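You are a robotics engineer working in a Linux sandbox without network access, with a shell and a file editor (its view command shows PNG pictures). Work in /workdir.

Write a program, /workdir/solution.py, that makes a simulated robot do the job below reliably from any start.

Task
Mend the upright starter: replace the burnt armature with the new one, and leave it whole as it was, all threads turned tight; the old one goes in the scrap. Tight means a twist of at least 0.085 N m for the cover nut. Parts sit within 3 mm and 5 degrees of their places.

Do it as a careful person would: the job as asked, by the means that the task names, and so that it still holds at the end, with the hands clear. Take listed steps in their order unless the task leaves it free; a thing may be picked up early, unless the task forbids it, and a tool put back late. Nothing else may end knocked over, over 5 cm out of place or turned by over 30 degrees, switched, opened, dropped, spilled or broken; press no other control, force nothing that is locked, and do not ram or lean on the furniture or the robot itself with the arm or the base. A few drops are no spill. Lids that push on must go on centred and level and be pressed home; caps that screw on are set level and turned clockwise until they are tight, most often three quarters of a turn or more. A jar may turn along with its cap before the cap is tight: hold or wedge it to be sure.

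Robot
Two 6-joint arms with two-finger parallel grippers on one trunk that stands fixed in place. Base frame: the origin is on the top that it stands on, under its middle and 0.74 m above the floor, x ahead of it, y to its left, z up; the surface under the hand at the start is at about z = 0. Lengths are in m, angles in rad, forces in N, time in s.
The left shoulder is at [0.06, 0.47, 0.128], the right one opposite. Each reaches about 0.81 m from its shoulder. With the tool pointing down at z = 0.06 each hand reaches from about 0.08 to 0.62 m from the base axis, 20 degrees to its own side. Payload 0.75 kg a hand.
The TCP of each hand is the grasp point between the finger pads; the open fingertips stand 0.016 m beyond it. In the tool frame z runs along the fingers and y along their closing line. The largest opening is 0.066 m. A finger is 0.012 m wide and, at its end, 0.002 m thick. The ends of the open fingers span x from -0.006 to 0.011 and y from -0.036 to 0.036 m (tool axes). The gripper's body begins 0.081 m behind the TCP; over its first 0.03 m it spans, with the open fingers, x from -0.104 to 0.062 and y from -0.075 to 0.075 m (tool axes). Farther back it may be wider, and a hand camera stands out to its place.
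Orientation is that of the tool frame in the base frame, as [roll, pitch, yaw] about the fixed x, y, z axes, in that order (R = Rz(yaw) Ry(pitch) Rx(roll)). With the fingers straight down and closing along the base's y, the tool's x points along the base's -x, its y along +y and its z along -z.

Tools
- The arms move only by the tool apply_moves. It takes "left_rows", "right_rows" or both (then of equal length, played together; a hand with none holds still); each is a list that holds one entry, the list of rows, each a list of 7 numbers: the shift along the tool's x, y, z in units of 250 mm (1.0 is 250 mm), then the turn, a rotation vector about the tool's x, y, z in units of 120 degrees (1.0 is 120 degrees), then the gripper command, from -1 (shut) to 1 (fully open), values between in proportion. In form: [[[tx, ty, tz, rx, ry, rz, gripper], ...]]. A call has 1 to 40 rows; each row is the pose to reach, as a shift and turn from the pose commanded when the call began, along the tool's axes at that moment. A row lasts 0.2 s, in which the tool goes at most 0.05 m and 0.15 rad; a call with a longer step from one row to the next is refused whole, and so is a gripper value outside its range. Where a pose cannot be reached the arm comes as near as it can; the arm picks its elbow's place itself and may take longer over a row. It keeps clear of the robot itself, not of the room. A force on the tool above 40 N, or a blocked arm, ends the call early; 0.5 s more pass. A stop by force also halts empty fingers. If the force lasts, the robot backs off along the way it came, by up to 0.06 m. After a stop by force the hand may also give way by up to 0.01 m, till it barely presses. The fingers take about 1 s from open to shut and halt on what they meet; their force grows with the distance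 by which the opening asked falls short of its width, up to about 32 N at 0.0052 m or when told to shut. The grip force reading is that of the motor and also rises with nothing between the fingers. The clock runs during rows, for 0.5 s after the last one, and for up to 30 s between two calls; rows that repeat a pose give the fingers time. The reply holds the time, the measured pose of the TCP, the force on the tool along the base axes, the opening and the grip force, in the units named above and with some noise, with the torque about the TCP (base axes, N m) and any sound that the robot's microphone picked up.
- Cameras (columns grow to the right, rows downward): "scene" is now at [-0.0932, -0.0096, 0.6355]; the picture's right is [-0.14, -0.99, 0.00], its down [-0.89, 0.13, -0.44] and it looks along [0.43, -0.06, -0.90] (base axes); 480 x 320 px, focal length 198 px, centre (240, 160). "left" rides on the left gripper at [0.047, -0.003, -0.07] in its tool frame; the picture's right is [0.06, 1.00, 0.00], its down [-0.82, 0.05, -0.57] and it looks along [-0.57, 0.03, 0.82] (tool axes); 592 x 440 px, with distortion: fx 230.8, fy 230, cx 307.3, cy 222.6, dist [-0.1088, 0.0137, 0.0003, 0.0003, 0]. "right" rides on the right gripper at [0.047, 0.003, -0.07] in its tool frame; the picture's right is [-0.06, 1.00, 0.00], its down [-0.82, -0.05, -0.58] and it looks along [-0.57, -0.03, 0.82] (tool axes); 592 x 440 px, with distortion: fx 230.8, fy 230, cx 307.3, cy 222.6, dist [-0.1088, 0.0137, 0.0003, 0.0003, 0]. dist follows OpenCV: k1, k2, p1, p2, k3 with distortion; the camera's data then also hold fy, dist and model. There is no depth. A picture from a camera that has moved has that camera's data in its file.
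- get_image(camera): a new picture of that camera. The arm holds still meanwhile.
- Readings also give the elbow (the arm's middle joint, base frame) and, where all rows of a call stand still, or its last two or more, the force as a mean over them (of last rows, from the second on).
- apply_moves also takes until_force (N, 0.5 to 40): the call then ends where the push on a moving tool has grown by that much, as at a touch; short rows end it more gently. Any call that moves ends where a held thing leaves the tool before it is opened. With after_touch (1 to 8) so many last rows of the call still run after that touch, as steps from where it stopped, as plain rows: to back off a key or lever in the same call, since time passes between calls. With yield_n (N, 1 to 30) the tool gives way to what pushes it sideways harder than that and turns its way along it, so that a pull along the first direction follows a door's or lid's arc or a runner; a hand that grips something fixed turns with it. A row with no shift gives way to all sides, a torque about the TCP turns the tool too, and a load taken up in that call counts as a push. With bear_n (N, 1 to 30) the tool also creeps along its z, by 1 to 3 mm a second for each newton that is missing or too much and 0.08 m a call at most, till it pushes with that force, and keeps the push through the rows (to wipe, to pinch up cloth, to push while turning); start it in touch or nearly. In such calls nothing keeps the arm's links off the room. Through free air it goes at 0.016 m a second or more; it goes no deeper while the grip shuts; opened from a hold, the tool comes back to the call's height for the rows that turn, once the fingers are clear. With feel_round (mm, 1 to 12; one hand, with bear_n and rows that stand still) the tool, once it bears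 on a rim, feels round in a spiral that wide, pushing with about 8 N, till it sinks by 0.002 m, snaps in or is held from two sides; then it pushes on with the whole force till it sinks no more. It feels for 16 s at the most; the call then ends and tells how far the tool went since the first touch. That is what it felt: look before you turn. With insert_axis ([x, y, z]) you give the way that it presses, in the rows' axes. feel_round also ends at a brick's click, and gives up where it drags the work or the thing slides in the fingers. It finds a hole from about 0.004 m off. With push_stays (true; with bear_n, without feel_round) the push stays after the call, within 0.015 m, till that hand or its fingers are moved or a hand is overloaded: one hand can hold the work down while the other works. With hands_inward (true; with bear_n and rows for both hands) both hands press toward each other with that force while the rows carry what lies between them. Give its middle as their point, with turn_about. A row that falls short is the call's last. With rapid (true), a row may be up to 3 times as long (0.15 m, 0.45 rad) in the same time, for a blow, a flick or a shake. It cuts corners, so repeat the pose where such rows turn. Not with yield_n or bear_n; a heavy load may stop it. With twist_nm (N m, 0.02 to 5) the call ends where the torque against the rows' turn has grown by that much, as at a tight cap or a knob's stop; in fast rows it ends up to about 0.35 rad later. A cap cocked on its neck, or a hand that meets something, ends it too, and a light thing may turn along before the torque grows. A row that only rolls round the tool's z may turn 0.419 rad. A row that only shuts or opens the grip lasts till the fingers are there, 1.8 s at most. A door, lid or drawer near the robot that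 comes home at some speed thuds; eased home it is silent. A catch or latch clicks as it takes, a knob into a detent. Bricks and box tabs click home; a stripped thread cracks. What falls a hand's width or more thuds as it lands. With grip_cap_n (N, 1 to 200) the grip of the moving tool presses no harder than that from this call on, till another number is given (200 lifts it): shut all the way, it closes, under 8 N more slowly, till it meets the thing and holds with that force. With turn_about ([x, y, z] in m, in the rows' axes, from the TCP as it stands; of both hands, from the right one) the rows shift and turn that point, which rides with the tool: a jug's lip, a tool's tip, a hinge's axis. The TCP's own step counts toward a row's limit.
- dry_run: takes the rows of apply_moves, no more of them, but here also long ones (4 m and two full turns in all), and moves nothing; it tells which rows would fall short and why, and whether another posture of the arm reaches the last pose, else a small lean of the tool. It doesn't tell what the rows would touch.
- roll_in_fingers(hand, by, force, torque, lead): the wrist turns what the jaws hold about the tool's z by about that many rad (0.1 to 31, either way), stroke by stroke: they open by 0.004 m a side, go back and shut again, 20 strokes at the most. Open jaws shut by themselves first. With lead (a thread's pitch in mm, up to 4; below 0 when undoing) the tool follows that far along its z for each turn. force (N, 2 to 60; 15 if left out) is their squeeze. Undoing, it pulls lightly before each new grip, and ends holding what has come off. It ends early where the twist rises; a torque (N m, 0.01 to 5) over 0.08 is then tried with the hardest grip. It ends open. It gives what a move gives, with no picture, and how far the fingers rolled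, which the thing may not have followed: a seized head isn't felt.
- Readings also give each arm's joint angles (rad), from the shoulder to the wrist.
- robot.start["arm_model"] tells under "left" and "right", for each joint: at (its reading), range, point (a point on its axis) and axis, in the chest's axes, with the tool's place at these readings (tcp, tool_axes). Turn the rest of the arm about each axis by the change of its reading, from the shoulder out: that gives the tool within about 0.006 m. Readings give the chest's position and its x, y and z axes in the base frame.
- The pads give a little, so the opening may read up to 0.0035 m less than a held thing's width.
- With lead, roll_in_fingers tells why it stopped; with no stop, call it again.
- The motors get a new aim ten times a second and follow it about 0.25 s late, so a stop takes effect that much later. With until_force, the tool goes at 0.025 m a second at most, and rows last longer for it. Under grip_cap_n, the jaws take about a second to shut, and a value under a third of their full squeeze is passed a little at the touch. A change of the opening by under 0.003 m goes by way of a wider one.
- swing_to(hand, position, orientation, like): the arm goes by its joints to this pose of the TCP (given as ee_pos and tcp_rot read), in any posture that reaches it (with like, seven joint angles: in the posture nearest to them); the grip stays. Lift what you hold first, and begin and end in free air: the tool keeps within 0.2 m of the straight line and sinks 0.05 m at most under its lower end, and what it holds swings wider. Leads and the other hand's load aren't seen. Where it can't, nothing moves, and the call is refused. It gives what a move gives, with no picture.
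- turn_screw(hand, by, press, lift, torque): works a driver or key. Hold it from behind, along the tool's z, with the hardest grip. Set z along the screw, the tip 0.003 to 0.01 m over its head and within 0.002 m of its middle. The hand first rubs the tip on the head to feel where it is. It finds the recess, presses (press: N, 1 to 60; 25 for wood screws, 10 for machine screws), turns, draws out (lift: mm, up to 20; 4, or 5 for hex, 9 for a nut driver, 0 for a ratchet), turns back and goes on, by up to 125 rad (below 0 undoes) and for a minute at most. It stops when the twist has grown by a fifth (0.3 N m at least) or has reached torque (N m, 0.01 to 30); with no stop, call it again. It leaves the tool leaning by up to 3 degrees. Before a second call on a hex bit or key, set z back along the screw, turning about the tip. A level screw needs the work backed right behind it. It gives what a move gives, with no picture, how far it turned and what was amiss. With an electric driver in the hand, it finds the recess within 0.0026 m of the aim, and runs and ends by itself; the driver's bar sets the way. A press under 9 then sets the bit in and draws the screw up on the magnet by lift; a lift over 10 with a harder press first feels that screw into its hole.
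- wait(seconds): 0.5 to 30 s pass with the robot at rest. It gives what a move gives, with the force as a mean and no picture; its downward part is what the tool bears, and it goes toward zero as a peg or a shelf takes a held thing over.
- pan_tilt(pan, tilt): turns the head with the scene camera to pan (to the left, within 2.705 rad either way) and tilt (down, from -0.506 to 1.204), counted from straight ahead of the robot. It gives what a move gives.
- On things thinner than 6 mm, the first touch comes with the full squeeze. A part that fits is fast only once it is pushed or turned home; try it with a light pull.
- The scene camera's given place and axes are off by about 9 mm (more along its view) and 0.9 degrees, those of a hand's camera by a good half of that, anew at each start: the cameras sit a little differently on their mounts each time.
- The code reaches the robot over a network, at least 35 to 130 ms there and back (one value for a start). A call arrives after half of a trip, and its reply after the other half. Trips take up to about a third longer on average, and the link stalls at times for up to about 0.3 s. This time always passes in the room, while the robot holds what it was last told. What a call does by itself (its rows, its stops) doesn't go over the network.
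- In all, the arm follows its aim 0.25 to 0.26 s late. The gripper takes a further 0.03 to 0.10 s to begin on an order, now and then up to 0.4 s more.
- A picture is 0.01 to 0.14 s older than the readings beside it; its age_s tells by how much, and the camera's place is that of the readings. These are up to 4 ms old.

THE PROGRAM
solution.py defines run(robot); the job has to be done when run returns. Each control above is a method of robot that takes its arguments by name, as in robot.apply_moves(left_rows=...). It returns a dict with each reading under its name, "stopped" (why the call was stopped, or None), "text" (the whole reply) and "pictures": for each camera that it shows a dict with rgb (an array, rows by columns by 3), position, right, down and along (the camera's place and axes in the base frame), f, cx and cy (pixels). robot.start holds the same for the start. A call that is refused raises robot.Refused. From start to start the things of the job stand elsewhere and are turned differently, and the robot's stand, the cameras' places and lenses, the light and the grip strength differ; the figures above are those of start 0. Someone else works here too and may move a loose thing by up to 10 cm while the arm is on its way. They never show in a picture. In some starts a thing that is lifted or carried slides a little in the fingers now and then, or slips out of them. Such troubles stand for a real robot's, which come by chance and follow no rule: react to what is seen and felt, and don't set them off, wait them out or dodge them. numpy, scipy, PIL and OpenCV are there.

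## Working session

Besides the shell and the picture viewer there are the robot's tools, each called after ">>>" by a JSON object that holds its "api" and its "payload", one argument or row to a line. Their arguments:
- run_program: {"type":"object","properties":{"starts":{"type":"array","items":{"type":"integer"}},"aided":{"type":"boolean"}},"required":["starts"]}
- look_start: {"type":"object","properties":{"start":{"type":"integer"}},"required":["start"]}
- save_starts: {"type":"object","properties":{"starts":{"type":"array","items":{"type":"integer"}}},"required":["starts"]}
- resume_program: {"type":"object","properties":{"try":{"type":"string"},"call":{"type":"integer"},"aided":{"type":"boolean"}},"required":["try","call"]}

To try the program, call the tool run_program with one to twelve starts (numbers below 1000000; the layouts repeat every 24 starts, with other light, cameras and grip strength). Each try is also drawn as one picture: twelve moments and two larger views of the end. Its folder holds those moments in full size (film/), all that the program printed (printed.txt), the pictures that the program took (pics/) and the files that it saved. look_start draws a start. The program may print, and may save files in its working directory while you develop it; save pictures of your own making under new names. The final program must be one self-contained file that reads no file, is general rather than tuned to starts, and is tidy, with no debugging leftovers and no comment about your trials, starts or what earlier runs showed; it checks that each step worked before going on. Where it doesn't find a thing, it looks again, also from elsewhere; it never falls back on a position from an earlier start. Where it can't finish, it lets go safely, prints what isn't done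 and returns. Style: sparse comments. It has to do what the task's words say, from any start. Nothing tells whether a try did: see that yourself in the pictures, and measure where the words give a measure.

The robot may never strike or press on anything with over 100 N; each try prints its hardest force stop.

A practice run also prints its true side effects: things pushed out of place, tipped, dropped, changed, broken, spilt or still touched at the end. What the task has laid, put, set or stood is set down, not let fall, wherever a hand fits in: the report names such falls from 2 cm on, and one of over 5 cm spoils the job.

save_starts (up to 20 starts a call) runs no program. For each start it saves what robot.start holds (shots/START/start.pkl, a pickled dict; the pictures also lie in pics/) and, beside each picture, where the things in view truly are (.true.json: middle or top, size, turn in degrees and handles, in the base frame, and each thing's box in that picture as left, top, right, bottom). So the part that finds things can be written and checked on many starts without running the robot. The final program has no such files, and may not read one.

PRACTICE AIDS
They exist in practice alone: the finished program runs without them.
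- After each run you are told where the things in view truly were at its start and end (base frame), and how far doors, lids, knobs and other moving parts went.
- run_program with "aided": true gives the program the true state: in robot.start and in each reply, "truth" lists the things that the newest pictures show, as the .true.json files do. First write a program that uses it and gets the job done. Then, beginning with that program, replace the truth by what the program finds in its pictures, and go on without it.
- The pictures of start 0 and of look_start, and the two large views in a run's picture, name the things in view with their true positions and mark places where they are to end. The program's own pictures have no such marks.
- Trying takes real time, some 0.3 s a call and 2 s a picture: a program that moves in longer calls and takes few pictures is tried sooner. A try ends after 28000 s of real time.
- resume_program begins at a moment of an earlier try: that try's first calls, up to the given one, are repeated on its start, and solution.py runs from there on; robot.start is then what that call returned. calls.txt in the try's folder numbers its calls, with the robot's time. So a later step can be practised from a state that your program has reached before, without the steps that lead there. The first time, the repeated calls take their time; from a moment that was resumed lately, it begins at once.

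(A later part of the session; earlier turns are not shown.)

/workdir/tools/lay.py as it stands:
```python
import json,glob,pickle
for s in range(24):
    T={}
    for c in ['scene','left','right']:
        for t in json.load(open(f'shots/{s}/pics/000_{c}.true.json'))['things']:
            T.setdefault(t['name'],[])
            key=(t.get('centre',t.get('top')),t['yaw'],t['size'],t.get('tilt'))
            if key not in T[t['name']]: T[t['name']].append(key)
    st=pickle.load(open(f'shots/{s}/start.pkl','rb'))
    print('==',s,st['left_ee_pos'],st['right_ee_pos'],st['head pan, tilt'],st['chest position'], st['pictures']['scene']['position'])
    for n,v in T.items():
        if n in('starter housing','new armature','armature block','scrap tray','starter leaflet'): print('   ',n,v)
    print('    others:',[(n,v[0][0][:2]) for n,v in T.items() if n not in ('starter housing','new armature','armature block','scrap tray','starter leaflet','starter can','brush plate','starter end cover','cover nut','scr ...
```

```bash
cd /workdir; cat tools/v0.py tools/v1.py tools/g1.py tools/c1.py
```

```text
import sys; sys.path.insert(0,'/workdir/tools')
from xlib import *
from scipy.optimize import least_squares
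from scipy.ndimage import map_coordinates, gaussian_filter
def proj(c,P):
    x=P[...,0]/P[...,2]; y=P[...,1]/P[...,2]; r=x*x+y*y
    k1,k2,p1,p2,k3=c.get('dist',np.zeros(5))
    d=1+r*(k1+r*(k2+r*k3))
    return np.stack([c['f']*(x*d+2*p1*x*y+p2*(r+2*x*x))+c['cx'],c.get('fy',c['f'])*(y*d+p1*(r+2*y*y)+2*p2*x*y)+c['cy']],-1)
def campose(c):
    R=np.array([c['right'],c['down'],c['along']]).T; u,_,v=np.linalg.svd(R); return u@v,np.array(c['position'])
def feat(rgb):
    f=np.log(rgb.astype(np.float32)+12)
    return f
def load(run,name='log.pkl'): return pickle.load(open(f'/workdir/runs/{run}/{name}','rb'))
def crop(rgb,box,s):
    x0,y0,x1,y1=box; return cv2.resize(rgb[y0:y1,x0:x1],None,fx=s,fy=s,interpolation=cv2.INTER_CUBIC)
def dots(im,uv,box,s,col):
    for u,v in uv:
        cv2.circle(im,(int(((u-box[0]+.5)*s-.5)*16),int(((v-box[1]+.5)*s-.5)*16)),12,col,-1,cv2.LINE_AA,4)
def tile(ims,cols,fn,rot=True):
    if rot: ims=[np.ascontiguousarray(i[::-1,::-1]) for i in ims]
    h=max(i.shape[0] for i in ims); w=max(i.shape[1] for i in ims); rows=(len(ims)+cols-1)//cols
    W=np.zeros((rows*h,cols*w,3),np.uint8)
    for k,i in enumerate(ims): W[k//cols*h:k//cols*h+i.shape[0],k%cols*w:k%cols*w+i.shape[1]]=i
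    cv2.imwrite(fn,W[...,::-1])
import sys; sys.path.insert(0,'/workdir/tools')
from v0 import *
# offline parametric fitter: models are functions of a parameter dict
class M:
    def __init__(s): s.sol=[]; s.ed=[]
    def cyl(s,x,y,r,z0,z1,r1=None,top=1,bot=1,side=1,solid=1,name='',n=None):
        r1=r if r1 is None else r1
        if solid:
            a=np.arange(24)*np.pi/12; k=(r-r1)/(z1-z0)
            N=np.c_[np.cos(a),np.sin(a),np.full(24,k)]; d=N@[x,y,z0]+r-0.0003
            s.sol.append((np.vstack([N,[0,0,1],[0,0,-1]]),np.r_[d,z1-0.0002,-z0-0.0002]))
        n=n or (60 if r>0.015 else 24)
        if top: s.ed.append(('c',name,(x,y,z1,r1),n))
        if bot: s.ed.append(('c',name,(x,y,z0,r),n))
        if side: s.ed.append(('s',name,(x,y,z0,z1,r),side if side>1 else 6))
    def circ(s,x,y,z,r,name='',n=24): s.ed.append(('c',name,(x,y,z,r),n))
    def prism(s,poly,z0,z1,top=1,bot=1,side=1,name='',n=6):
        poly=np.array(poly,float); e=np.roll(poly,-1,0)-poly; N=np.c_[e[:,1],-e[:,0],0*e[:,0]]; N/=np.linalg.norm(N,axis=1)[:,None]
        s.sol.append((np.vstack([N,[0,0,1],[0,0,-1]]),np.r_[(N[:,:2]*poly).sum(1)-0.0002,z1-0.0002,-z0-0.0002]))
        for a,b in zip(poly,np.roll(poly,-1,0)):
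            if top: s.ed.append(('l',name,(np.r_[a,z1],np.r_[b,z1]),n))
            if bot: s.ed.append(('l',name,(np.r_[a,z0],np.r_[b,z0]),n))
            if side: s.ed.append(('l',name,(np.r_[a,z0],np.r_[a,z1]),3))
    def box(s,x0,x1,y0,y1,z0,z1,**k):
        x0,x1=sorted([x0,x1]); y0,y1=sorted([y0,y1]); s.prism([(x0,y0),(x1,y0),(x1,y1),(x0,y1)],z0,z1,**k)
    def pts(s,eye):
        P=[];T=[];nm=[]
        for k,name,g,n in s.ed:
            if k=='c':
                a=(np.arange(n)+.5)*2*np.pi/n; P.append(np.c_[g[0]+g[3]*np.cos(a),g[1]+g[3]*np.sin(a),np.full(n,g[2])]); T.append(np.c_[-np.sin(a),np.cos(a),0*a])
            elif k=='l':
                t=((np.arange(n)+1)/(n+1))[:,None]; P.append(g[0]+t*(g[1]-g[0])); T.append(np.tile((g[1]-g[0])/np.linalg.norm(g[1]-g[0]),(n,1)))
            else:
                d=eye[:2]-g[:2]; D=np.hypot(*d); b=np.arctan2(d[1],d[0]); h=np.arccos(min(g[4]/D,1)); z=g[2]+(g[3]-g[2])*(np.arange(n)+1)/(n+1)
                for a in (b-h,b+h): P.append(np.c_[np.full(n,g[0]+g[4]*np.cos(a)),np.full(n,g[1]+g[4]*np.sin(a)),z]); T.append(np.tile([0,0,1.],(n,1)))
                n*=2
            nm+=[name]*n
        return np.vstack(P),np.vstack(T),np.array(nm)
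    def vis(s,eye,P):
        ok=np.ones(len(P),bool); D=P-eye
        for N,d in s.sol:
            den=D@N.T; num=d-N@eye
            with np.errstate(all='ignore'): t=num/den
            lo=np.where(den<0,t,0).max(1); hi=np.where(den>0,t,1).min(1)
            ok&=~(lo<np.minimum(hi,1))
        return ok
def ycc(rgb):
    f=rgb.astype(np.float32); R,G,B=f[...,0],f[...,1],f[...,2]
    return np.stack([.3*R+.59*G+.11*B,1.0*(B-R),1.0*(G-.5*(R+B))],-1)
def search(c,uv,nrm,w,blue=None):
    if 'F' not in c: c['F']=cv2.GaussianBlur(ycc(c['rgb']),(0,0),0.6)
    s=np.arange(-w-1,w+1.01,.5); tg=np.c_[-nrm[:,1],nrm[:,0]]
    pr=0
    for k in (-1,0,1):
        Q=(uv+k*tg)[:,None]+s[None,:,None]*nrm[:,None]
        pr=pr+cv2.remap(c['F'],Q[...,0].astype(np.float32),Q[...,1].astype(np.float32),cv2.INTER_CUBIC,borderMode=cv2.BORDER_REPLICATE)/3
    g=pr[:,2:]-pr[:,:-2]; m=np.linalg.norm(g,axis=2)
    if blue is not None: m=np.where(blue[:,None],np.abs(g[...,1]),m)
    s=s[1:-1]; pk=np.zeros_like(m); pk[:,1:-1]=np.where((m[:,1:-1]>=m[:,2:])&(m[:,1:-1]>m[:,:-2]),m[:,1:-1],0)
    i=np.clip((pk*np.exp(-(s/w)**2)).argmax(1),1,len(s)-2); r=np.arange(len(i))
    a,b,cc=m[r,i-1],m[r,i],m[r,i+1]; off=s[i]+.25*(a-cc)/np.minimum(a-2*b+cc,-1e-6)
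    return off,pk[r,i]
def fingermask(c):
    if 'fm' not in c:
        g=cv2.GaussianBlur(c['rgb'],(0,0),1.5).astype(int); m=((g.max(2)<60)&(g.max(2)-g.min(2)<12)).astype(np.uint8)
        m=cv2.morphologyEx(m,cv2.MORPH_OPEN,np.ones((5,5),np.uint8))
        n,l,st,_=cv2.connectedComponentsWithStats(m); m=np.isin(l,[i for i in range(1,n) if st[i,4]>4000]).astype(np.uint8)
        c['fm']=cv2.dilate(m,np.ones((9,9),np.uint8))>0
    return c['fm']
def match(c,m,R,t,w,only=None):
    # R,t: part -> camera
    eye=-R.T@t; P,T,nm=m.pts(eye); Pc=P@R.T+t; uv=proj(c,Pc); d=proj(c,Pc+1e-4*T@R.T)-uv; L=np.linalg.norm(d,axis=1); nrm=np.c_[d[:,1],-d[:,0]]/L[:,None]
    H,W=c['rgb'].shape[:2]
    ok=m.vis(eye,P)&(Pc[:,2]>0.02)&(uv[:,0]>4)&(uv[:,0]<W-5)&(uv[:,1]>4)&(uv[:,1]<H-5)&(L>0.2*1e-4*c['f']/Pc[:,2])
    ui=np.clip(uv.round().astype(int),0,[W-1,H-1]); ok&=~fingermask(c)[ui[:,1],ui[:,0]]
    if only is not None: ok&=np.isin(nm,only)
    idx=np.where(ok)[0]; off,st=search(c,uv[idx],nrm[idx],w,nm[idx]=='plate')
    g=st>4
    return idx[g],(uv[idx]+off[:,None]*nrm[idx])[g],nrm[idx][g],np.minimum(st[g]/12,1),uv[idx]
def fitpose(c,m,R,t,ws,only=None):
    for w in ws:
        idx,z,n,wt,_=match(c,m,R,t,w,only); P=m.pts(-R.T@t)[0][idx]
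        def f(x): return wt*((proj(c,(P@R.T+t)@rv(x[:3]).T+x[3:]*.1)-z)*n).sum(1)
        x=least_squares(lambda x:np.r_[f(x),x*3],np.zeros(6),loss='cauchy',f_scale=max(.4,w/6)).x
        R,t=rv(x[:3])@R,rv(x[:3])@t+x[3:]*.1
    return R,t,f(x)
def bundle(views,model,G,free,ws=(2,2,1.5,1.5)):
    from scipy.sparse import lil_matrix
    for w in ws:
        m=model(G); Ms=[match(c,m,R,t,w) for c,R,t in views]; nv=len(views)
        def f(x):
            g=dict(G); g.update({k:G[k]+x[i] for i,k in enumerate(free)}); m=model(g); out=[]
            for j,((c,R,t),(idx,z,n,wt,_)) in enumerate(zip(views,Ms)):
                y=x[len(free)+6*j:][:6]*1e-3; P=m.pts(-R.T@t)[0][idx]
                out.append(wt*((proj(c,(P@R.T+t)@rv(y[:3]*5).T+y[3:])-z)*n).sum(1))
            return np.r_[np.concatenate(out),x[:len(free)]*.3]
        x=np.zeros(len(free)+6*nv); r0=f(x); J=np.zeros((len(r0),len(x))); ends=np.cumsum([0]+[len(a[0]) for a in Ms])
        for i in range(len(free)): e=x.copy(); e[i]=.01; J[:,i]=(f(e)-r0)/.01
        for k in range(6):
            e=x.copy(); e[len(free)+k::6]=.01; d=(f(e)-r0)/.01
            for j in range(nv): J[ends[j]:ends[j+1],len(free)+6*j+k]=d[ends[j]:ends[j+1]]
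        for it in range(15):
            r=r0+J@x; W=1/(1+(r/.35)**2); W[-len(free):]=1; H=J.T@(W[:,None]*J)+1e-4*np.eye(len(x)); x=-np.linalg.solve(H,J.T@(W*r0))
        G=dict(G); G.update({k:G[k]+x[i] for i,k in enumerate(free)})
        for j,(c,R,t) in enumerate(views):
            y=x[len(free)+6*j:][:6]*1e-3; views[j]=(c,rv(y[:3]*5)@R,rv(y[:3]*5)@t+y[3:])
        print('w',w,'n',len(r),'med',np.median(np.abs(r)))
    sd=np.sqrt(np.diag(np.linalg.inv(H)))*.35
    print({k:(round(G[k],2),round(sd[i],2)) for i,k in enumerate(free)})
    return G,views
def show(c,m,R,t,box,s,w=1.5):
    im=crop(c['rgb'],box,s); idx,z,n,wt,uv=match(c,m,R,t,w); dots(im,uv,box,s,(0,255,0)); return im
from v1 import *
G=dict(px=75,py=58,pz=8,can=26,hz=58,stud=2.5,sx=35,bz0=114,bz1=117,cz=145,cch=2,cchr=2,boss=9,bossz=151,bch=1.5,ear=7,earz=137,eye=7,hole=3.5,nut=6,nutz=159,nuth=2.8,fl=7,flz=146.5,
 a0=0,a1=0,fw=9,fy=50,fz0=34,fz1=44,pw=11,poy=51,sw=7,sbx=42,sz0=44,sz1=54,h0=40,bolty=40,arm=5,armb=5)
def model(G):
    g=type('g',(),{k:v/1000 for k,v in G.items()}); m=M()
    m.box(-g.px,g.px,-g.py,g.py,0,g.pz,top=0,bot=0,side=0)
    m.box(-g.px,g.px,-g.py,g.py,0,g.pz,top=1,bot=1,side=0,name='plate',n=20)
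    m.cyl(0,0,g.can,g.hz,g.bz0,name='can',side=10); m.cyl(0,0,g.can,g.h0,g.hz,top=0,name='ring')
    m.cyl(0,0,g.can,g.bz0,g.bz1,bot=0,side=0,name='bp'); m.cyl(0,0,g.can,g.bz1,g.cz-g.cch,bot=0,name='cov')
    m.cyl(0,0,g.can,g.cz-g.cch,g.cz,r1=g.can-g.cchr,bot=0,side=0,name='cov')
    m.cyl(0,0,g.boss,g.cz,g.bossz-g.bch,side=2,name='boss'); m.cyl(0,0,g.boss,g.bossz-g.bch,g.bossz,r1=g.boss-g.bch,bot=0,side=0,name='boss')
    for s,a in ((1,G['a0']),(-1,G['a1'])):
        x=s*g.sx
        m.cyl(x,0,g.stud,g.sz1,0.157,top=0,bot=0,side=14,name='stud')
        m.cyl(x,0,g.ear,g.earz,g.cz,top=0,side=2,name='ear'); m.cyl(x,0,g.eye,g.bz0,g.bz1,side=0,name='eye'); m.circ(x,0,g.bz1,g.hole,name='hole',n=12)
        m.box(s*0.024,x-s*.004,-g.arm,g.arm,g.earz,g.cz,side=0,n=2,name='arm'); m.box(s*0.024,x-s*.004,-g.armb,g.armb,g.bz0,g.bz1,side=0,n=2,name='armb')
        m.cyl(x,0,g.fl,g.cz,g.flz,side=0,name='fl')
        m.circ(x,0,g.nutz,g.nuth,name='nuth',n=12); m.cyl(x,0,g.nut,g.flz,g.nutz,top=0,bot=0,side=0)
        m.box(-g.fw,g.fw,s*0.02,s*g.fy,g.fz0,g.fz1,name='foot',n=4); m.box(-g.pw,g.pw,s*0.029,s*g.poy,g.pz,g.fz0,name='post',n=4)
        m.box(s*0.02,s*g.sbx,-g.sw,g.sw,g.sz0,g.sz1,name='sb',n=4)
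    return m
if __name__=='__main__':
    L=load('004_start0'); Rs=Rz(np.radians(-69)); ts=np.array([.208,.123,0]); V=[]; m=model(G); ims=[]
    for tag,o,r in L[:16]:
        c=o['pictures']['left']; Rc,tc=campose(c); R=Rc.T@Rs; t=Rc.T@(ts-tc)
        R,t,e=fitpose(c,m,R,t,(30,20,12,6,3),only=['plate'])
        R,t,e=fitpose(c,m,R,t,(6,4,3,2)); V.append((c,R,t)); print(np.median(np.abs(e)),len(e))
    free=[k for k in G if k not in('px','py','a0','a1','nut')]
    G,V=bundle(V,model,G,free,ws=(4,3,3,2,2,1.5,1.5)); m=model(G)
    pickle.dump((G,[(R,t) for c,R,t in V]),open('/workdir/tmp/g1.pkl','wb'))
    tile([show(V[j][0],m,*V[j][1:],(170,20,430,390),2.4) for j in (1,3,5,10,11,13)],3,'/workdir/tmp/a.png')
    for (tag,o,r),(c,R,t) in zip(L,V):
        Rc,tc=campose(c); Rt=Rs@R.T; tt=ts-Rt@t; Rk=rpy(r['left_tcp_rot'])
        print(np.degrees(rvec(Rt@Rc.T)).round(2),((tt-tc)*1000).round(1),'tool frame',np.degrees(Rk.T@rvec(Rt@Rc.T)).round(2),(Rk.T@(tt-tc)*1000).round(1),q6(r['left_joint angles']))
from g1 import *
G,_=pickle.load(open('/workdir/tmp/g2.pkl','rb')); G.update(pz=10.5,poy=52,fy=50)
m=model(G)
RM={'left':rv(np.radians([-28.11,-26.52,83.64]))}
def blue(c):
    f=cv2.GaussianBlur(c['rgb'],(0,0),1).astype(np.float32)+8
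    return np.log(f[...,2]/f[...,0])
def region(c,R,t,sa=0.05,sp=0.01):
    f=cv2.GaussianBlur(c['rgb'],(0,0),1).astype(np.float32)+8
    bl=np.clip((np.log(f[...,2]/f[...,0])-0.1)*5,-1,1); ye=np.clip((np.log(f[...,1]/f[...,2])-0.62)*5,-1,1)
    fm=fingermask(c); bl[fm]=0; ye[fm]=0
    eye=-R.T@t; g=np.stack(np.meshgrid(np.arange(-.1,.1001,.007),np.arange(-.084,.0841,.007)),-1).reshape(-1,2)
    P=np.c_[g,np.full(len(g),.0106)]; ins=(abs(g[:,0])<.075)&(abs(g[:,1])<.058); v=m.vis(eye,P); w1=np.where(ins&v,1.,-1.)
    g=np.stack(np.meshgrid(np.arange(-.05,.0501,.0025),np.arange(-.012,.0121,.0025)),-1).reshape(-1,2)
    Q=np.c_[g,np.full(len(g),.156)]; w2=np.where(np.hypot(abs(g[:,0])-.035,g[:,1])<.0065,2.,-.4)
    rng=np.random.default_rng(0); mu=np.zeros(6); C=np.diag([sa]*3+[sp]*3)**2; S=np.array([sa]*3+[sp]*3)
    for s in (8,6,4,3,2,2,1.5,1,1,1):
        B=cv2.GaussianBlur(bl,(0,0),s); Y=cv2.GaussianBlur(ye,(0,0),s); X=rng.multivariate_normal(mu,C,400); Rs=Rot.from_rotvec(X[:,:3]).as_matrix(); sc=-2*((X/S)**2).sum(1)
        for PP,w,I in ((P,w1,B),(Q,w2,Y)):
            uv=proj(c,np.einsum('nij,pj->npi',Rs,PP@R.T+t)+X[:,None,3:]).astype(np.float32)
            sc+=cv2.remap(I,uv[...,0],uv[...,1],cv2.INTER_LINEAR,borderValue=0)@w
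        E=X[np.argsort(-sc)[:40]]; mu=E.mean(0); C=np.cov(E.T)*1.5+.1*C
    return rv(mu[:3])@R,rv(mu[:3])@t+mu[3:]
if __name__=='__main__':
  for run in sys.argv[1:]:
    L=load(run); T={t['name']:t for t in L[0][1]}; h=T['starter can']; Rs=Rz(np.radians(h['yaw'])); ts=np.array(h['centre'])*[1,1,0]; out=[]; ims=[]
    for tag,o,r,side,cmd in L[1:]:
        if tag!='cal': continue
        c=o['pictures'][side]; Rc,tc=campose(c); R=Rc.T@Rs; t=Rc.T@(ts-tc)
        R,t=region(c,R,t); R,t,e=fitpose(c,m,R,t,(6,4,3,2,1.5)); Rt=Rs@R.T; tt=ts-Rt@t
        print(side[0],np.median(abs(e)).round(2),len(e),np.degrees(rvec(Rt@Rc.T)).round(1),((tt-tc)*1000).round(0))
        out.append((side,{k:v for k,v in c.items() if k in('position','right','down','along')},r,cmd,R,t,np.median(abs(e)),len(e))); ims.append(show(c,m,R,t,(100,0,500,330),.68))
    pickle.dump((h,out),open(f'/workdir/tmp/cal_{run}.pkl','wb')); tile(ims,7,f'/workdir/tmp/cal_{run}.png')
```

View /workdir/start0/pics/000_scene.png

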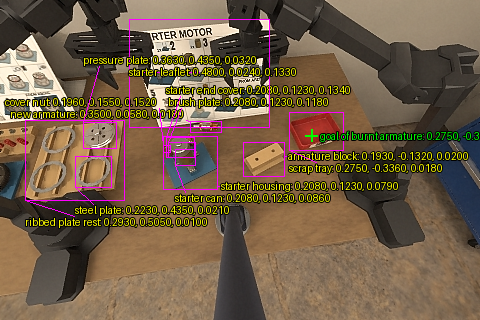

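```bash
cd /workdir; ls runs/004_start0 runs/004_start0/pics | head -70; cat tools/mont.py; cat tools/k2.py; cat tools/f2.py; cat shots/0/pics/000_scene.true.json | head -c 3000
```

```text
runs/004_start0:
calls.txt
film
film.png
fr.pkl
log.pkl
pics
printed.txt
solution.py

runs/004_start0/pics:
000_left.json
000_left.png
000_right.json
000_right.png
000_scene.json
000_scene.png
077_left.json
077_left.png
079_left.json
079_left.png
083_left.json
083_left.png
085_left.json
085_left.png
089_left.json
089_left.png
091_left.json
091_left.png
095_left.json
095_left.png
097_left.json
097_left.png
100_left.json
100_left.png
103_left.json
103_left.png
108_left.json
108_left.png
110_left.json
110_left.png
115_left.json
115_left.png
117_left.json
117_left.png
122_left.json
122_left.png
124_left.json
124_left.png
129_left.json
129_left.png
131_left.json
131_left.png
import sys
from PIL import Image, ImageDraw
# usage: mont.py out cols scale rot crop(x0,y0,x1,y1|-) files...
out,cols,scale,rot,crop=sys.argv[1:6]; files=sys.argv[6:]; cols=int(cols); scale=float(scale)
ims=[]
for f in files:
    im=Image.open(f).convert('RGB')
    if crop!='-': im=im.crop(tuple(map(int,crop.split(','))))
    if int(rot): im=im.rotate(int(rot),expand=True)
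    im=im.resize((int(im.width*scale),int(im.height*scale)),Image.BICUBIC)
    ImageDraw.Draw(im).text((3,3),f.split('/')[-1],fill=(0,255,0)); ims.append(im)
w=max(i.width for i in ims); h=max(i.height for i in ims)
W=Image.new('RGB',(w*cols,h*((len(ims)+cols-1)//cols)))
for k,i in enumerate(ims): W.paste(i,((k%cols)*w,(k//cols)*h))
W.save(out)
from v1 import *
import glob
np.set_printoptions(precision=2)
def grav(side,q):
    p,R,J=fk(side,q,True); A=J[3:].T
    sh=shoulder(side); R1=Rz(SG[side]*q[0])@Ry(q[1]); el=sh+R1@[.05955,0,.3]; wr=p-.19974*R[:,2]
    piv=[sh,sh,el,wr,wr,wr]; ms=[(0.8,(sh+el)/2*0+sh+.8*(el-sh),1),(.75,el+.55*(wr-el),2),(0.85,wr+R@[-0.005,0,.075],5)]
    t=np.zeros(6)
    for m,c,last in ms:
        for j in range(last+1): t[j]+=A[j]@np.cross(c-piv[j],[0,0,-9.81*m])
    return t
sets=[]
for fn in sorted(glob.glob('/workdir/tmp/cal_*.pkl')):
    h,out=pickle.load(open(fn,'rb'))
    for side in('left','right'):
        D=[]; Ms=[]
        for sd,c,r,cmd,R,t,e,n in out:
            if sd==side: Ms.append((rpy(r[side+'_tcp_rot']).T@campose(c)[0],rpy(r[side+'_tcp_rot']).T@(c['position']-r[side+'_ee_pos'])))
        Rm0=Rot.from_matrix([a for a,b in Ms]).mean().as_matrix(); tm0=np.mean([b for a,b in Ms],0)
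        for sd,c,r,cmd,R,t,e,n in out:
            if sd!=side or e>.4: continue
            Rk=campose(c)[0]@Rm0.T; q=ik(side,np.array(r[side+'_ee_pos']),Rk,q6(r[side+'_joint angles'])); qc=ik(side,*cmd,q)
            tau=fk(side,q,True)[2].T@np.r_[r[side+'_ft_force'],r[side+'_torque']]
            D.append((q,R,t,grav(side,q),qc-q,tau))
        sets.append((fn[-12:],side,h,Rm0,tm0,D)); print(side,np.degrees(rvec(Rm0)),tm0*1000)
def run(opt):
  allr=[]
  for name,side,h,Rm0,tm0,D in sets:
    S=np.r_[[.04]*6,[.01]*3,[.005]*3,[.0004]*2,.006,[.01 if 'base' in opt else 1e-6]*3,np.array([.01,.01,.05,.05])*(1 if 'grav' in opt else 1e-5),[.01 if 'back' in opt else 1e-7]*6,[.02 if 'tilt' in opt else 1e-7]*2]
    def f(y):
        x=y*S; Rs=Rz(np.radians(h['yaw'])+x[14]); ts=np.array(h['centre'])*[1,1,0]+[x[12],x[13],0]; out=[]
        for q,R,t,g,dq,tau in D:
            p,Rk=fk(side,q+x[:6]+np.r_[0,x[18:22],0]*g+x[22:28]*np.r_[np.sign(dq[0]),np.sign(g[1:5]),np.sign(dq[5])]); B=rv([x[28],x[29],0]); p=shoulder(side)+B@(p-shoulder(side)); Rk=B@Rk; Rc=Rk@Rm0@rv(x[6:9]); tc=p+Rk@(tm0+x[9:12])+x[15:18]
            Rt=Rs@R.T; tt=ts-Rt@t; P=ts+[0,0,.1]; out.append(np.r_[rvec(Rt@Rc.T)/.003,(Rt@Rc.T@(P-tc)+tt-P)/.0005])
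        return np.r_[np.concatenate(out),y]
    s=least_squares(f,np.zeros(len(S)),loss='soft_l1'); x=s.x*S; r=f(s.x)[:-len(S)].reshape(-1,6); allr.append(r)
    print(name[-8:-4],side[0],'q',np.degrees(x[:6]),'mr',np.degrees(x[6:9]),'mt',x[9:12]*1e3,*(['base',x[15:18]*1e3] if 'base' in opt else []),*(['g',x[18:22]*1e3] if 'grav' in opt else []),*(['b',x[22:28]*1e3] if 'back' in opt else []),*(['t',x[28:30]*1e3] if 'tilt' in opt else []))
  r=np.vstack(allr); print(opt,'median res deg',np.degrees(np.median(abs(r[:,:3]),0)*.003),'mm',np.median(abs(r[:,3:]),0)*.5,'90%',np.percentile(abs(r[:,3:]),90,axis=0)*.5)
if __name__=='__main__':
  for o in sys.argv[1:]: run(o)
from f1 import *
V=[]
for k,((s,side),(mr,mt)) in enumerate(cal.items()):
    L=load('005_start'+s)
    for tag,o,r,sd,cmd in L[1:]:
        if tag=='finger' and sd==side: V.append((k,side,o['pictures'][side],r[side+'_opening']))
M0=np.array([np.r_[np.radians(mr),np.array(mt)/1e3] for mr,mt in cal.values()])
# lines: inner far, tip, outer near
E=np.array([[-3,0,16,-10,5,-45],[8.5,0.2,16,-3,0.2,16],[8.5,1,16,10,18,-12]],float)
N=[16,5,12]
def pts(E,op):
    P=[];T=[];I=[]
    for sg in(-1,1):
        for j,(e,n) in enumerate(zip(E,N)):
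            t=np.linspace(.08 if j!=1 else .2,.95 if j!=1 else .8,n)[:,None]; a=(e[:3]/1e3+[0,op/2,0])*[1,sg,1]; b=(e[3:]/1e3+[0,op/2,0])*[1,sg,1]
            P.append(a+t*(b-a)); T.append(np.tile((b-a)*sg*(-1 if j==2 else 1)*(1 if j!=1 else 1),(n,1))); I+=[j]*n
    return np.vstack(P),np.vstack(T),np.array(I)
def cam(side,m): return RM[side]@rv(m[:3]),TM[side]+m[3:]
def meas(c,side,m,E,op,w):
    P,T,I=pts(E,op); R,t=cam(side,m); uv=proj(c,(P-t)@R); d=proj(c,(P+.01*T-t)@R)-uv; n=np.c_[d[:,1],-d[:,0]]; n/=np.linalg.norm(n,axis=1)[:,None]
    g=cv2.GaussianBlur(c['rgb'].astype(np.float32).mean(2),(0,0),.6); s=np.arange(-w-1,w+1.01,.5); Q=(uv[:,None]+s[None,:,None]*n[:,None]).astype(np.float32)
    pr=cv2.remap(g,Q[...,0],Q[...,1],cv2.INTER_CUBIC); gr=(pr[:,2:]-pr[:,:-2]); lo=np.minimum(pr[:,2:],pr[:,:-2]); s=s[1:-1]; a=np.abs(gr)
    i=np.clip((a/(lo+10)).argmax(1),2,len(s)-3); r=np.arange(len(i))
    for _ in range(2): i=np.clip(i+np.stack([a[r,i-1],a[r,i],a[r,i+1]],1).argmax(1)-1,1,len(s)-2)
    off=s[i]+.25*(a[r,i-1]-a[r,i+1])/np.minimum(a[r,i-1]-2*a[r,i]+a[r,i+1],-1e-6)
    ok=(a[r,i]>6)&((op>.01)|(I==2))
    return uv+off[:,None]*n,n,ok
M=M0.copy(); free=[(0,0),(0,1),(0,3),(0,4),(1,1),(1,2),(1,4),(1,5),(2,0),(2,1),(2,3),(2,4)]
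for w in (14,10,6,3,2,2):
    Z=[meas(c,side,M[k],E,op,w) for k,side,c,op in V]
    def un(x):
        e=E.copy()
        for i,ij in enumerate(free): e[ij]+=x[i]
        return e,M+x[len(free):].reshape(-1,6)*1e-3
    def f(x):
        e,m=un(x); o=[]
        for (k,side,c,op),(z,n,ok) in zip(V,Z):
            R,t=cam(side,m[k]); o.append((((proj(c,(pts(e,op)[0]-t)@R)-z)*n).sum(1))[ok])
        return np.r_[np.concatenate(o),((m-M0)/[.002,.002,.002,.0003,.0003,.001]).ravel()*.5,x[:len(free)]*.02]
    s=least_squares(f,np.zeros(len(free)+48),loss='soft_l1',f_scale=.3,max_nfev=15); E,M=un(s.x); print(w,np.median(abs(s.fun)))
print(E); print((M-M0)*1e3)
ims=[]
for k,side,c,op in V[:4]+V[12:16]:
    im=(255*(crop(c['rgb'],(150,150,470,400),1.5)/255)**.6).astype(np.uint8); R,t=cam(side,M[k]); dots(im,proj(c,(pts(E,op)[0]-t)@R),(150,150),1.5,(255,0,0)); ims.append(im)
tile(ims,4,'/workdir/tmp/a.png',rot=False)
{"time_s": 0.0, "things": [{"name": "starter housing", "centre": [0.208, 0.123, 0.079], "size": [0.15, 0.116, 0.157], "yaw": -69.0, "tilt": 0, "foot_top_z": [0.0, 0.157], "box": [163, 136, 217, 189]}, {"name": "starter can", "centre": [0.208, 0.123, 0.086], "size": [0.052, 0.052, 0.056], "yaw": -69.0, "tilt": 0, "foot_top_z": [0.058, 0.114], "box": [175, 149, 195, 165]}, {"name": "new armature", "centre": [0.35, 0.058, 0.018], "size": [0.037, 0.037, 0.114], "yaw": 170.0, "tilt": 90, "foot_top_z": [-0.007, 0.043], "box": [190, 121, 221, 132]}, {"name": "brush plate", "centre": [0.208, 0.123, 0.118], "size": [0.084, 0.052, 0.016], "yaw": -69.0, "tilt": 0, "foot_top_z": [0.11, 0.126], "box": [168, 142, 195, 157]}, {"name": "starter end cover", "centre": [0.208, 0.123, 0.134], "size": [0.084, 0.052, 0.034], "yaw": -69.0, "tilt": 0, "foot_top_z": [0.117, 0.151], "box": [166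, 137, 194, 157]}, {"name": "cover nut", "centre": [0.196, 0.155, 0.152], "size": [0.014, 0.014, 0.014], "yaw": -69.0, "tilt": 0, "foot_top_z": [0.145, 0.159], "box": [163, 145, 170, 152]}, {"name": "cover nut", "centre": [0.221, 0.09, 0.152], "size": [0.014, 0.014, 0.014], "yaw": -69.0, "tilt": 0, "foot_top_z": [0.145, 0.159]}, {"name": "scrap", "top": [0.275, -0.336, 0.004], "size": [0.154, 0.104], "yaw": -81.0}, {"name": "armature block", "centre": [0.193, -0.132, 0.02], "size": [0.124, 0.072, 0.04], "yaw": -69.0, "tilt": 0, "foot_top_z": [0.0, 0.04], "box": [243, 142, 284, 176]}, {"name": "starter leaflet", "centre": [0.48, 0.024, 0.133], "size": [0.42, 0.193, 0.265], "yaw": -89.0, "tilt": 0, "foot_top_z": [0.0, 0.265], "box": [129, 19, 269, 127]}, {"name": "pressure plate", "centre": [0.363, 0.435, 0.032], "size": [0.109, 0.109, 0.023], "yaw": -80.0, "tilt": 0, "foot_top_z": [0.02, 0.043], "box": [83, 122, 116, 148]}, {"name": "steel plate", "centre": [0.223, 0.435, 0.021], "size": [0.109, 0.109, 0.002], "yaw": -94.0, "tilt": 0, "foot_top_z": [0.02, 0.022], "box": [75, 156, 111, 187]}, {"name": "scrap tray", "centre": [0.275, -0.336, 0.018], "size": [0.16, 0.11, 0.035], "yaw": -81.0, "tilt": 0, "foot_top_z": [0.0, 0.035], "box": [289, 112, 343, 150]}, {"name": "ribbed plate rest", "centre": [0.293, 0.505, 0.01], "size": [0.276, 0.276, 0.02], "yaw": -90.0, "tilt": 0, "foot_top_z": [0.0, 0.02], "box": [25, 120, 124, 200]}]}
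```

```bash
cd /workdir; python tools/lay.py; cat tools/x3.py
```

```text
== 0 [0.2997, 0.1885, 0.2848] [0.2748, -0.088, 0.2835] [-0.143, 1.119] [-0.0, 0.0, 0.1279] [-0.0932 -0.0096  0.6355]
    starter housing [([0.208, 0.123, 0.079], -69.0, [0.15, 0.116, 0.157], 0)]
    new armature [([0.35, 0.058, 0.018], 170.0, [0.037, 0.037, 0.114], 90)]
    armature block [([0.193, -0.132, 0.02], -69.0, [0.124, 0.072, 0.04], 0)]
    starter leaflet [([0.48, 0.024, 0.133], -89.0, [0.42, 0.193, 0.265], 0)]
    scrap tray [([0.275, -0.336, 0.018], -81.0, [0.16, 0.11, 0.035], 0)]
    others: [('pressure plate', [0.363, 0.435]), ('steel plate', [0.223, 0.435]), ('ribbed plate rest', [0.293, 0.505])]
== 1 [0.3961, 0.4701, 0.277] [0.2994, -0.1878, 0.2853] [-0.506, 1.014] [0.0001, -0.0001, 0.128] [-0.0939 -0.0367  0.643 ]
    starter housing [([0.34, -0.01, 0.079], -75.0, [0.15, 0.116, 0.157], 0)]
    new armature [([0.137, -0.053, 0.018], 46.0, [0.037, 0.037, 0.114], 90)]
    armature block [([0.22, -0.192, 0.02], -107.0, [0.124, 0.072, 0.04], 0)]
    scrap tray [([0.246, -0.384, 0.018], -78.0, [0.16, 0.11, 0.035], 0)]
    others: [('steel plate', [0.413, 0.525]), ('pressure plate', [0.413, 0.385]), ('ribbed plate rest', [0.343, 0.455]), ('spring and bolt board', [0.432, 0.71])]
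== 2 [0.2746, 0.0901, 0.2842] [0.2903, -0.2033, 0.321] [-0.166, 1.077] [0.0001, 0.0, 0.128] [-0.0901 -0.0118  0.6381]
    starter housing [([0.313, 0.008, 0.079], -101.0, [0.15, 0.116, 0.157], 0)]
    new armature [([0.144, -0.057, 0.018], 138.0, [0.037, 0.037, 0.114], 90)]
    armature block [([0.331, -0.171, 0.02], -79.0, [0.124, 0.072, 0.04], 0)]
    scrap tray [([0.139, -0.241, 0.018], -79.0, [0.16, 0.11, 0.035], 0)]
    starter leaflet [([0.573, -0.004, 0.133], -78.0, [0.42, 0.193, 0.265], 0)]
    others: [('steel plate', [0.273, 0.385]), ('pressure plate', [0.413, 0.385])]
== 3 [0.2848, 0.0506, 0.2836] [0.298, -0.1906, 0.2849] [-0.571, 0.93] [-0.0002, 0.0, 0.1279] [-0.0914 -0.0441  0.6495]
    starter housing [([0.334, 0.027, 0.079], -90.0, [0.15, 0.116, 0.157], 0)]
    new armature [([0.124, -0.129, 0.018], 168.0, [0.037, 0.037, 0.114], 90)]
    armature block [([0.34, -0.139, 0.02], -90.0, [0.124, 0.072, 0.04], 0)]
    scrap tray [([0.207, -0.302, 0.018], -110.0, [0.16, 0.11, 0.035], 0)]
    starter leaflet [([0.592, -0.116, 0.133], -102.0, [0.42, 0.193, 0.265], 0)]
    others: [('steel plate', [0.273, 0.385]), ('pressure plate', [0.413, 0.385])]
== 4 [0.2862, 0.0421, 0.2831] [0.3171, -0.2733, 0.2857] [-0.152, 0.913] [0.0, 0.0003, 0.128] [-0.0783 -0.0125  0.6509]
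    starter housing [([0.331, -0.016, 0.079], -89.0, [0.15, 0.116, 0.157], 0)]
    new armature [([0.212, -0.016, 0.018], 159.0, [0.037, 0.037, 0.114], 90)]
    scrap tray [([0.373, -0.351, 0.018], -73.0, [0.16, 0.11, 0.035], 0)]
    armature block [([0.184, -0.183, 0.02], -79.0, [0.124, 0.072, 0.04], 0)]
    starter leaflet [([0.621, 0.001, 0.133], -89.0, [0.42, 0.193, 0.265], 0)]
    others: [('steel plate', [0.273, 0.385]), ('pressure plate', [0.413, 0.385])]
== 5 [0.3961, 0.4715, 0.2784] [0.3788, -0.4276, 0.2853] [-0.14, 1.201] [0.0, 0.0, 0.1281] [-0.1001 -0.0084  0.6302]
    starter housing [([0.2, 0.008, 0.079], -91.0, [0.15, 0.116, 0.157], 0)]
    new armature [([0.07, -0.127, 0.018], 109.0, [0.037, 0.037, 0.114], 90)]
    scrap tray [([0.28, -0.367, 0.018], -66.0, [0.16, 0.11, 0.035], 0)]
    armature block [([0.226, -0.16, 0.02], -95.0, [0.124, 0.072, 0.04], 0)]
    others: [('steel plate', [0.363, 0.475]), ('pressure plate', [0.363, 0.335]), ('ribbed plate rest', [0.293, 0.405]), ('clutch leaflet', [0.579, 0.66]), ('spring and bolt board', [0.382, 0.66]), ('clutch basket', [0.228, 0.66])]
== 6 [0.2761, 0.0838, 0.2843] [0.3114, -0.1663, 0.2846] [-0.398, 1.1] [-0.0001, 0.0002, 0.1279] [-0.0965 -0.0268  0.6367]
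    starter housing [([0.348, 0.058, 0.079], -113.0, [0.15, 0.116, 0.157], 0)]
    new armature [([0.436, -0.093, 0.018], 154.0, [0.037, 0.037, 0.114], 90)]
    armature block [([0.238, -0.171, 0.02], -81.0, [0.124, 0.072, 0.04], 0)]
    starter leaflet [([0.56, -0.133, 0.133], -87.0, [0.42, 0.193, 0.265], 0)]
    scrap tray [([0.274, -0.356, 0.018], -120.0, [0.16, 0.11, 0.035], 0)]
    others: [('steel plate', [0.273, 0.385]), ('pressure plate', [0.413, 0.385])]
== 7 [0.2738, 0.0932, 0.2838] [0.3172, -0.1548, 0.285] [-0.468, 0.988] [0.0, -0.0002, 0.1279] [-0.0908 -0.0349  0.6449]
    starter housing [([0.345, -0.008, 0.079], -79.0, [0.15, 0.116, 0.157], 0)]
    new armature [([0.169, 0.087, 0.018], -149.0, [0.037, 0.037, 0.114], 90)]
    armature block [([0.217, -0.112, 0.02], -94.0, [0.124, 0.072, 0.04], 0)]
    scrap tray [([0.35, -0.311, 0.018], -121.0, [0.16, 0.11, 0.035], 0)]
    starter leaflet [([0.598, 0.047, 0.133], -97.0, [0.42, 0.193, 0.265], 0)]
    others: [('steel plate', [0.273, 0.385]), ('pressure plate', [0.413, 0.385])]
== 8 [0.2955, 0.1959, 0.2849] [0.2675, -0.1071, 0.2842] [-0.23, 1.068] [-0.0, -0.0001, 0.1279] [-0.0905 -0.0164  0.639 ]
    starter housing [([0.218, 0.111, 0.079], -132.0, [0.15, 0.116, 0.157], 0)]
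    new armature [([0.222, -0.056, 0.018], 88.0, [0.037, 0.037, 0.114], 90)]
    armature block [([0.38, -0.095, 0.02], -102.0, [0.124, 0.072, 0.04], 0)]
    scrap tray [([0.296, -0.318, 0.018], -112.0, [0.16, 0.11, 0.035], 0)]
    starter leaflet [([0.602, -0.006, 0.133], -100.0, [0.42, 0.193, 0.265], 0)]
    others: [('steel plate', [0.273, 0.385]), ('pressure plate', [0.413, 0.385]), ('ribbed plate rest', [0.343, 0.455])]
== 9 [0.2809, 0.0681, 0.2831] [0.2899, -0.2023, 0.2856] [-0.318, 1.187] [0.0002, -0.0, 0.1279] [-0.1013 -0.0193  0.6312]
    starter housing [([0.187, 0.029, 0.079], -61.0, [0.15, 0.116, 0.157], 0)]
    new armature [([0.365, 0.074, 0.018], -66.0, [0.037, 0.037, 0.114], 90)]
    armature block [([0.173, -0.174, 0.02], -80.0, [0.124, 0.072, 0.04], 0)]
    scrap tray [([0.244, -0.4, 0.018], -88.0, [0.16, 0.11, 0.035], 0)]
    starter leaflet [([0.579, -0.057, 0.133], -78.0, [0.42, 0.193, 0.265], 0)]
    others: [('steel plate', [0.273, 0.385]), ('pressure plate', [0.413, 0.385])]
== 10 [0.2842, 0.0528, 0.2831] [0.2916, -0.2009, 0.3124] [-0.15, 1.192] [0.0001, 0.0, 0.128] [-0.0995 -0.0092  0.6307]
    starter housing [([0.197, 0.046, 0.079], -62.0, [0.15, 0.116, 0.157], 0)]
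    new armature [([0.347, -0.092, 0.018], 5.0, [0.037, 0.037, 0.114], 90)]
    starter leaflet [([0.493, -0.054, 0.133], -89.0, [0.42, 0.193, 0.265], 0)]
    armature block [([0.22, -0.142, 0.02], -88.0, [0.124, 0.072, 0.04], 0)]
    scrap tray [([0.229, -0.356, 0.018], -71.0, [0.16, 0.11, 0.035], 0)]
    others: []
== 11 [0.267, 0.1114, 0.2844] [0.2664, -0.1102, 0.2844] [-0.152, 1.054] [0.0001, -0.0001, 0.128] [-0.0882 -0.0111  0.64  ]
    starter housing [([0.319, 0.06, 0.079], -91.0, [0.15, 0.116, 0.157], 0)]
    new armature [([0.149, -0.003, 0.018], -76.0, [0.037, 0.037, 0.114], 90)]
    armature block [([0.304, -0.189, 0.02], -104.0, [0.124, 0.072, 0.04], 0)]
    scrap tray [([0.143, -0.264, 0.018], -83.0, [0.16, 0.11, 0.035], 0)]
    starter leaflet [([0.556, 0.089, 0.133], -89.0, [0.42, 0.193, 0.265], 0)]
    others: [('steel plate', [0.273, 0.385]), ('pressure plate', [0.413, 0.385]), ('ribbed plate rest', [0.343, 0.455])]
== 12 [0.3208, 0.15, 0.2842] [0.2718, -0.0959, 0.284] [-0.157, 1.11] [0.0001, -0.0002, 0.1279] [-0.0927 -0.0106  0.636 ]
    starter housing [([0.215, 0.09, 0.079], -100.0, [0.15, 0.116, 0.157], 0)]
    new armature [([0.353, -0.032, 0.018], 29.0, [0.037, 0.037, 0.114], 90)]
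    armature block [([0.195, -0.136, 0.02], -65.0, [0.124, 0.072, 0.04], 0)]
    scrap tray [([0.223, -0.332, 0.018], -79.0, [0.16, 0.11, 0.035], 0)]
    starter leaflet [([0.592, -0.063, 0.133], -79.0, [0.42, 0.193, 0.265], 0)]
    others: [('steel plate', [0.273, 0.435]), ('pressure plate', [0.413, 0.435])]
== 13 [0.3204, 0.1504, 0.2842] [0.2713, -0.0978, 0.2835] [-0.426, 0.819] [-0.0002, -0.0001, 0.1282] [-0.0794 -0.0365  0.659 ]
    starter housing [([0.344, 0.095, 0.079], -85.0, [0.15, 0.116, 0.157], 0)]
    new armature [([0.361, -0.039, 0.018], 165.0, [0.037, 0.037, 0.114], 90)]
    armature block [([0.321, -0.156, 0.02], -113.0, [0.124, 0.072, 0.04], 0)]
    starter leaflet [([0.577, 0.05, 0.133], -99.0, [0.42, 0.193, 0.265], 0)]
    scrap tray [([0.302, -0.337, 0.018], -79.0, [0.16, 0.11, 0.035], 0)]
    others: [('steel plate', [0.273, 0.385]), ('pressure plate', [0.413, 0.385]), ('ribbed plate rest', [0.343, 0.455])]
== 14 [0.286, 0.0415, 0.2834] [0.3061, -0.1773, 0.2848] [-0.278, 0.944] [-0.0002, 0.0, 0.1281] [-0.0825 -0.022   0.6484]
    starter housing [([0.227, 0.045, 0.079], -48.0, [0.15, 0.116, 0.157], 0)]
    new armature [([0.389, -0.171, 0.018], 178.0, [0.037, 0.037, 0.114], 90)]
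    armature block [([0.248, -0.156, 0.02], -73.0, [0.124, 0.072, 0.04], 0)]
    starter leaflet [([0.573, 0.077, 0.133], -87.0, [0.42, 0.193, 0.265], 0)]
    scrap tray [([0.36, -0.378, 0.018], -115.0, [0.16, 0.11, 0.035], 0)]
    others: [('steel plate', [0.273, 0.385]), ('pressure plate', [0.413, 0.385])]
== 15 [0.3232, 0.1428, 0.2842] [0.3964, -0.4717, 0.2759] [-0.374, 1.107] [0.0001, 0.0002, 0.128] [-0.0963 -0.025   0.6364]
    starter housing [([0.322, 0.08, 0.079], -135.0, [0.15, 0.116, 0.157], 0)]
    new armature [([0.111, 0.075, 0.018], -127.0, [0.037, 0.037, 0.114], 90)]
    starter leaflet [([0.569, 0.05, 0.133], -91.0, [0.42, 0.193, 0.265], 0)]
    scrap tray [([0.19, -0.332, 0.018], -69.0, [0.16, 0.11, 0.035], 0)]
    armature block [([0.217, -0.106, 0.02], -87.0, [0.124, 0.072, 0.04], 0)]
    others: [('pressure plate', [0.363, 0.435]), ('steel plate', [0.223, 0.435])]
== 16 [0.2783, 0.0772, 0.2836] [0.3016, -0.1853, 0.3151] [-0.354, 1.112] [0.0001, 0.0001, 0.1279] [-0.0963 -0.0235  0.6358]
    starter housing [([0.189, 0.048, 0.079], -86.0, [0.15, 0.116, 0.157], 0)]
    new armature [([0.372, -0.09, 0.018], -172.0, [0.037, 0.037, 0.114], 90)]
    armature block [([0.221, -0.193, 0.02], -94.0, [0.124, 0.072, 0.04], 0)]
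    scrap tray [([0.275, -0.366, 0.018], -82.0, [0.16, 0.11, 0.035], 0)]
    starter leaflet [([0.585, 0.021, 0.133], -95.0, [0.42, 0.193, 0.265], 0)]
    others: [('steel plate', [0.273, 0.385]), ('pressure plate', [0.413, 0.385])]
== 17 [0.3959, 0.4716, 0.2788] [0.3093, -0.2819, 0.2859] [-0.417, 1.059] [0.0001, 0.0003, 0.128] [-0.094  -0.0292  0.6396]
    starter housing [([0.301, 0.003, 0.079], -115.0, [0.15, 0.116, 0.157], 0)]
    new armature [([0.396, -0.156, 0.018], 149.0, [0.037, 0.037, 0.114], 90)]
    armature block [([0.285, -0.175, 0.02], -108.0, [0.124, 0.072, 0.04], 0)]
    scrap tray [([0.386, -0.37, 0.018], -94.0, [0.16, 0.11, 0.035], 0)]
    others: [('steel plate', [0.413, 0.525]), ('pressure plate', [0.413, 0.385]), ('ribbed plate rest', [0.343, 0.455]), ('spring and bolt board', [0.432, 0.71])]
== 18 [0.267, 0.1136, 0.3158] [0.2626, -0.1198, 0.3199] [-0.232, 0.993] [0.0001, -0.0001, 0.1279] [-0.0849 -0.0178  0.6446]
    starter housing [([0.376, 0.069, 0.079], -133.0, [0.15, 0.116, 0.157], 0)]
    new armature [([0.215, -0.084, 0.018], 14.0, [0.037, 0.037, 0.114], 90)]
    armature block [([0.33, -0.23, 0.02], -107.0, [0.124, 0.072, 0.04], 0)]
    scrap tray [([0.165, -0.272, 0.018], -105.0, [0.16, 0.11, 0.035], 0)]
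    starter leaflet [([0.608, 0.033, 0.133], -87.0, [0.42, 0.193, 0.265], 0)]
    others: [('steel plate', [0.273, 0.335]), ('pressure plate', [0.413, 0.335]), ('ribbed plate rest', [0.343, 0.405])]
== 19 [0.2657, 0.1144, 0.2845] [0.271, -0.0989, 0.2843] [-0.108, 1.127] [0.0001, -0.0, 0.128] [-0.0937 -0.0072  0.6349]
    starter housing [([0.159, 0.103, 0.079], -118.0, [0.15, 0.116, 0.157], 0)]
    new armature [([0.191, -0.07, 0.018], 173.0, [0.037, 0.037, 0.114], 90)]
    armature block [([0.298, -0.149, 0.02], -88.0, [0.124, 0.072, 0.04], 0)]
    starter leaflet [([0.496, -0.076, 0.133], -103.0, [0.42, 0.193, 0.265], 0)]
    scrap tray [([0.262, -0.358, 0.018], -84.0, [0.16, 0.11, 0.035], 0)]
    others: [('steel plate', [0.273, 0.385]), ('pressure plate', [0.413, 0.385])]
== 20 [0.3208, 0.1498, 0.2842] [0.2802, -0.07, 0.284] [-0.236, 1.1] [-0.0, -0.0001, 0.1279] [-0.0929 -0.0161  0.6368]
    starter housing [([0.266, 0.113, 0.079], -169.0, [0.15, 0.116, 0.157], 0)]
    new armature [([0.311, -0.093, 0.018], -28.0, [0.037, 0.037, 0.114], 90)]
    armature block [([0.231, -0.093, 0.02], -124.0, [0.124, 0.072, 0.04], 0)]
    starter leaflet [([0.551, 0.038, 0.133], -99.0, [0.42, 0.193, 0.265], 0)]
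    scrap tray [([0.287, -0.336, 0.018], -87.0, [0.16, 0.11, 0.035], 0)]
    others: [('pressure plate', [0.363, 0.435]), ('steel plate', [0.223, 0.435])]
== 21 [0.3107, 0.1696, 0.2851] [0.2712, -0.0983, 0.2842] [-0.099, 0.972] [0.0, 0.0, 0.128] [-0.0818 -0.0078  0.6462]
    starter housing [([0.369, 0.105, 0.079], -134.0, [0.15, 0.116, 0.157], 0)]
    new armature [([0.117, -0.125, 0.018], -137.0, [0.037, 0.037, 0.114], 90)]
    armature block [([0.272, -0.114, 0.02], -96.0, [0.124, 0.072, 0.04], 0)]
    starter leaflet [([0.599, 0.07, 0.133], -94.0, [0.42, 0.193, 0.265], 0)]
    scrap tray [([0.299, -0.353, 0.018], -71.0, [0.16, 0.11, 0.035], 0)]
    others: [('steel plate', [0.273, 0.435]), ('pressure plate', [0.413, 0.435]), ('ribbed plate rest', [0.343, 0.505])]
== 22 [0.318, 0.1558, 0.2847] [0.2733, -0.0941, 0.2843] [-0.045, 1.091] [0.0001, 0.0002, 0.1281] [-0.0904 -0.0032  0.6373]
    starter housing [([0.194, 0.12, 0.079], -158.0, [0.15, 0.116, 0.157], 0)]
    new armature [([0.344, -0.028, 0.018], -167.0, [0.037, 0.037, 0.114], 90)]
    armature block [([0.237, -0.077, 0.02], -62.0, [0.124, 0.072, 0.04], 0)]
    starter leaflet [([0.534, 0.024, 0.133], -88.0, [0.42, 0.193, 0.265], 0)]
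    scrap tray [([0.279, -0.325, 0.018], -94.0, [0.16, 0.11, 0.035], 0)]
    others: [('pressure plate', [0.363, 0.435]), ('steel plate', [0.223, 0.435]), ('ribbed plate rest', [0.293, 0.505])]
== 23 [0.306, 0.1782, 0.2848] [0.2717, -0.0946, 0.2836] [-0.017, 0.997] [0.0001, -0.0001, 0.128] [-0.0832 -0.0014  0.6442]
    starter housing [([0.269, 0.114, 0.079], -108.0, [0.15, 0.116, 0.157], 0)]
    new armature [([0.118, -0.044, 0.018], 53.0, [0.037, 0.037, 0.114], 90)]
    armature block [([0.33, -0.064, 0.02], -93.0, [0.124, 0.072, 0.04], 0)]
    starter leaflet [([0.562, 0.083, 0.133], -89.0, [0.42, 0.193, 0.265], 0)]
    scrap tray [([0.36, -0.294, 0.018], -86.0, [0.16, 0.11, 0.035], 0)]
    others: [('steel plate', [0.273, 0.385]), ('pressure plate', [0.413, 0.385]), ('ribbed plate rest', [0.343, 0.455])]
def run(robot):
    T={t['name']:t for t in robot.start['truth']}
    c=np.array(T['starter can']['centre']); c[2]=0.07
    A={s:Arm(robot,s) for s in ('left','right')}; rng=np.random.default_rng(1)
    park=np.array([0.1,-0.3,1.4,0,1.9,0])
    def P(a,tag):
        r=a.o; o=a.pic(tag); LOG[-1]=(tag,o,{k:v for k,v in r.items() if k!='truth'},a.side,(a.cp,a.cR))
    LOG.append(('truth',robot.start['truth'],robot.start['pictures']))
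    for a in A.values(): jmove(a,park)
    for a in A.values():
        Q=[]
        while len(Q)<14:
            p=np.array([rng.uniform(.08,.42),rng.uniform(-.3,.3),rng.uniform(.21,.27)]); R=Rz(rng.uniform(-3.14,3.14))@Ry(-rng.uniform(-.6,.6))@DOWN
            q=ikc(a.side,p,R)
            if q is None: continue
            cam=p+R@[.047,0,-.07]; al=R@[-.575,0,.818]; d=c-cam; D=np.linalg.norm(d); e=R.T@d/D
            if D>.33 or d@al/D<.8 or abs(e[1])>.3 or e[0]<-.7 or p[0]-.2*R[0,2]>.45 or np.hypot(*(p-.15*R[:,2])[:2])<.19: continue
            Q.append(q)
        Q.sort(key=lambda q:q[5])
        for q in Q:
            jmove(a,q); P(a,'cal')
        for g in (0.3,-0.5,-1,1):
            a.move(g=g,hold=6); P(a,'finger')
        o=robot.swing_to(hand=a.side,position=list(a.cp+[0,0,0.01]),orientation=list(Rot.from_matrix(a.cR).as_euler('xyz')))
        a.say('before'); a.cp=a.cp+[0,0,.01]; a.read(o); a.say('swing'); print(o['text'][:150])
        jmove(a,park); a.say('park')
    dump()
```

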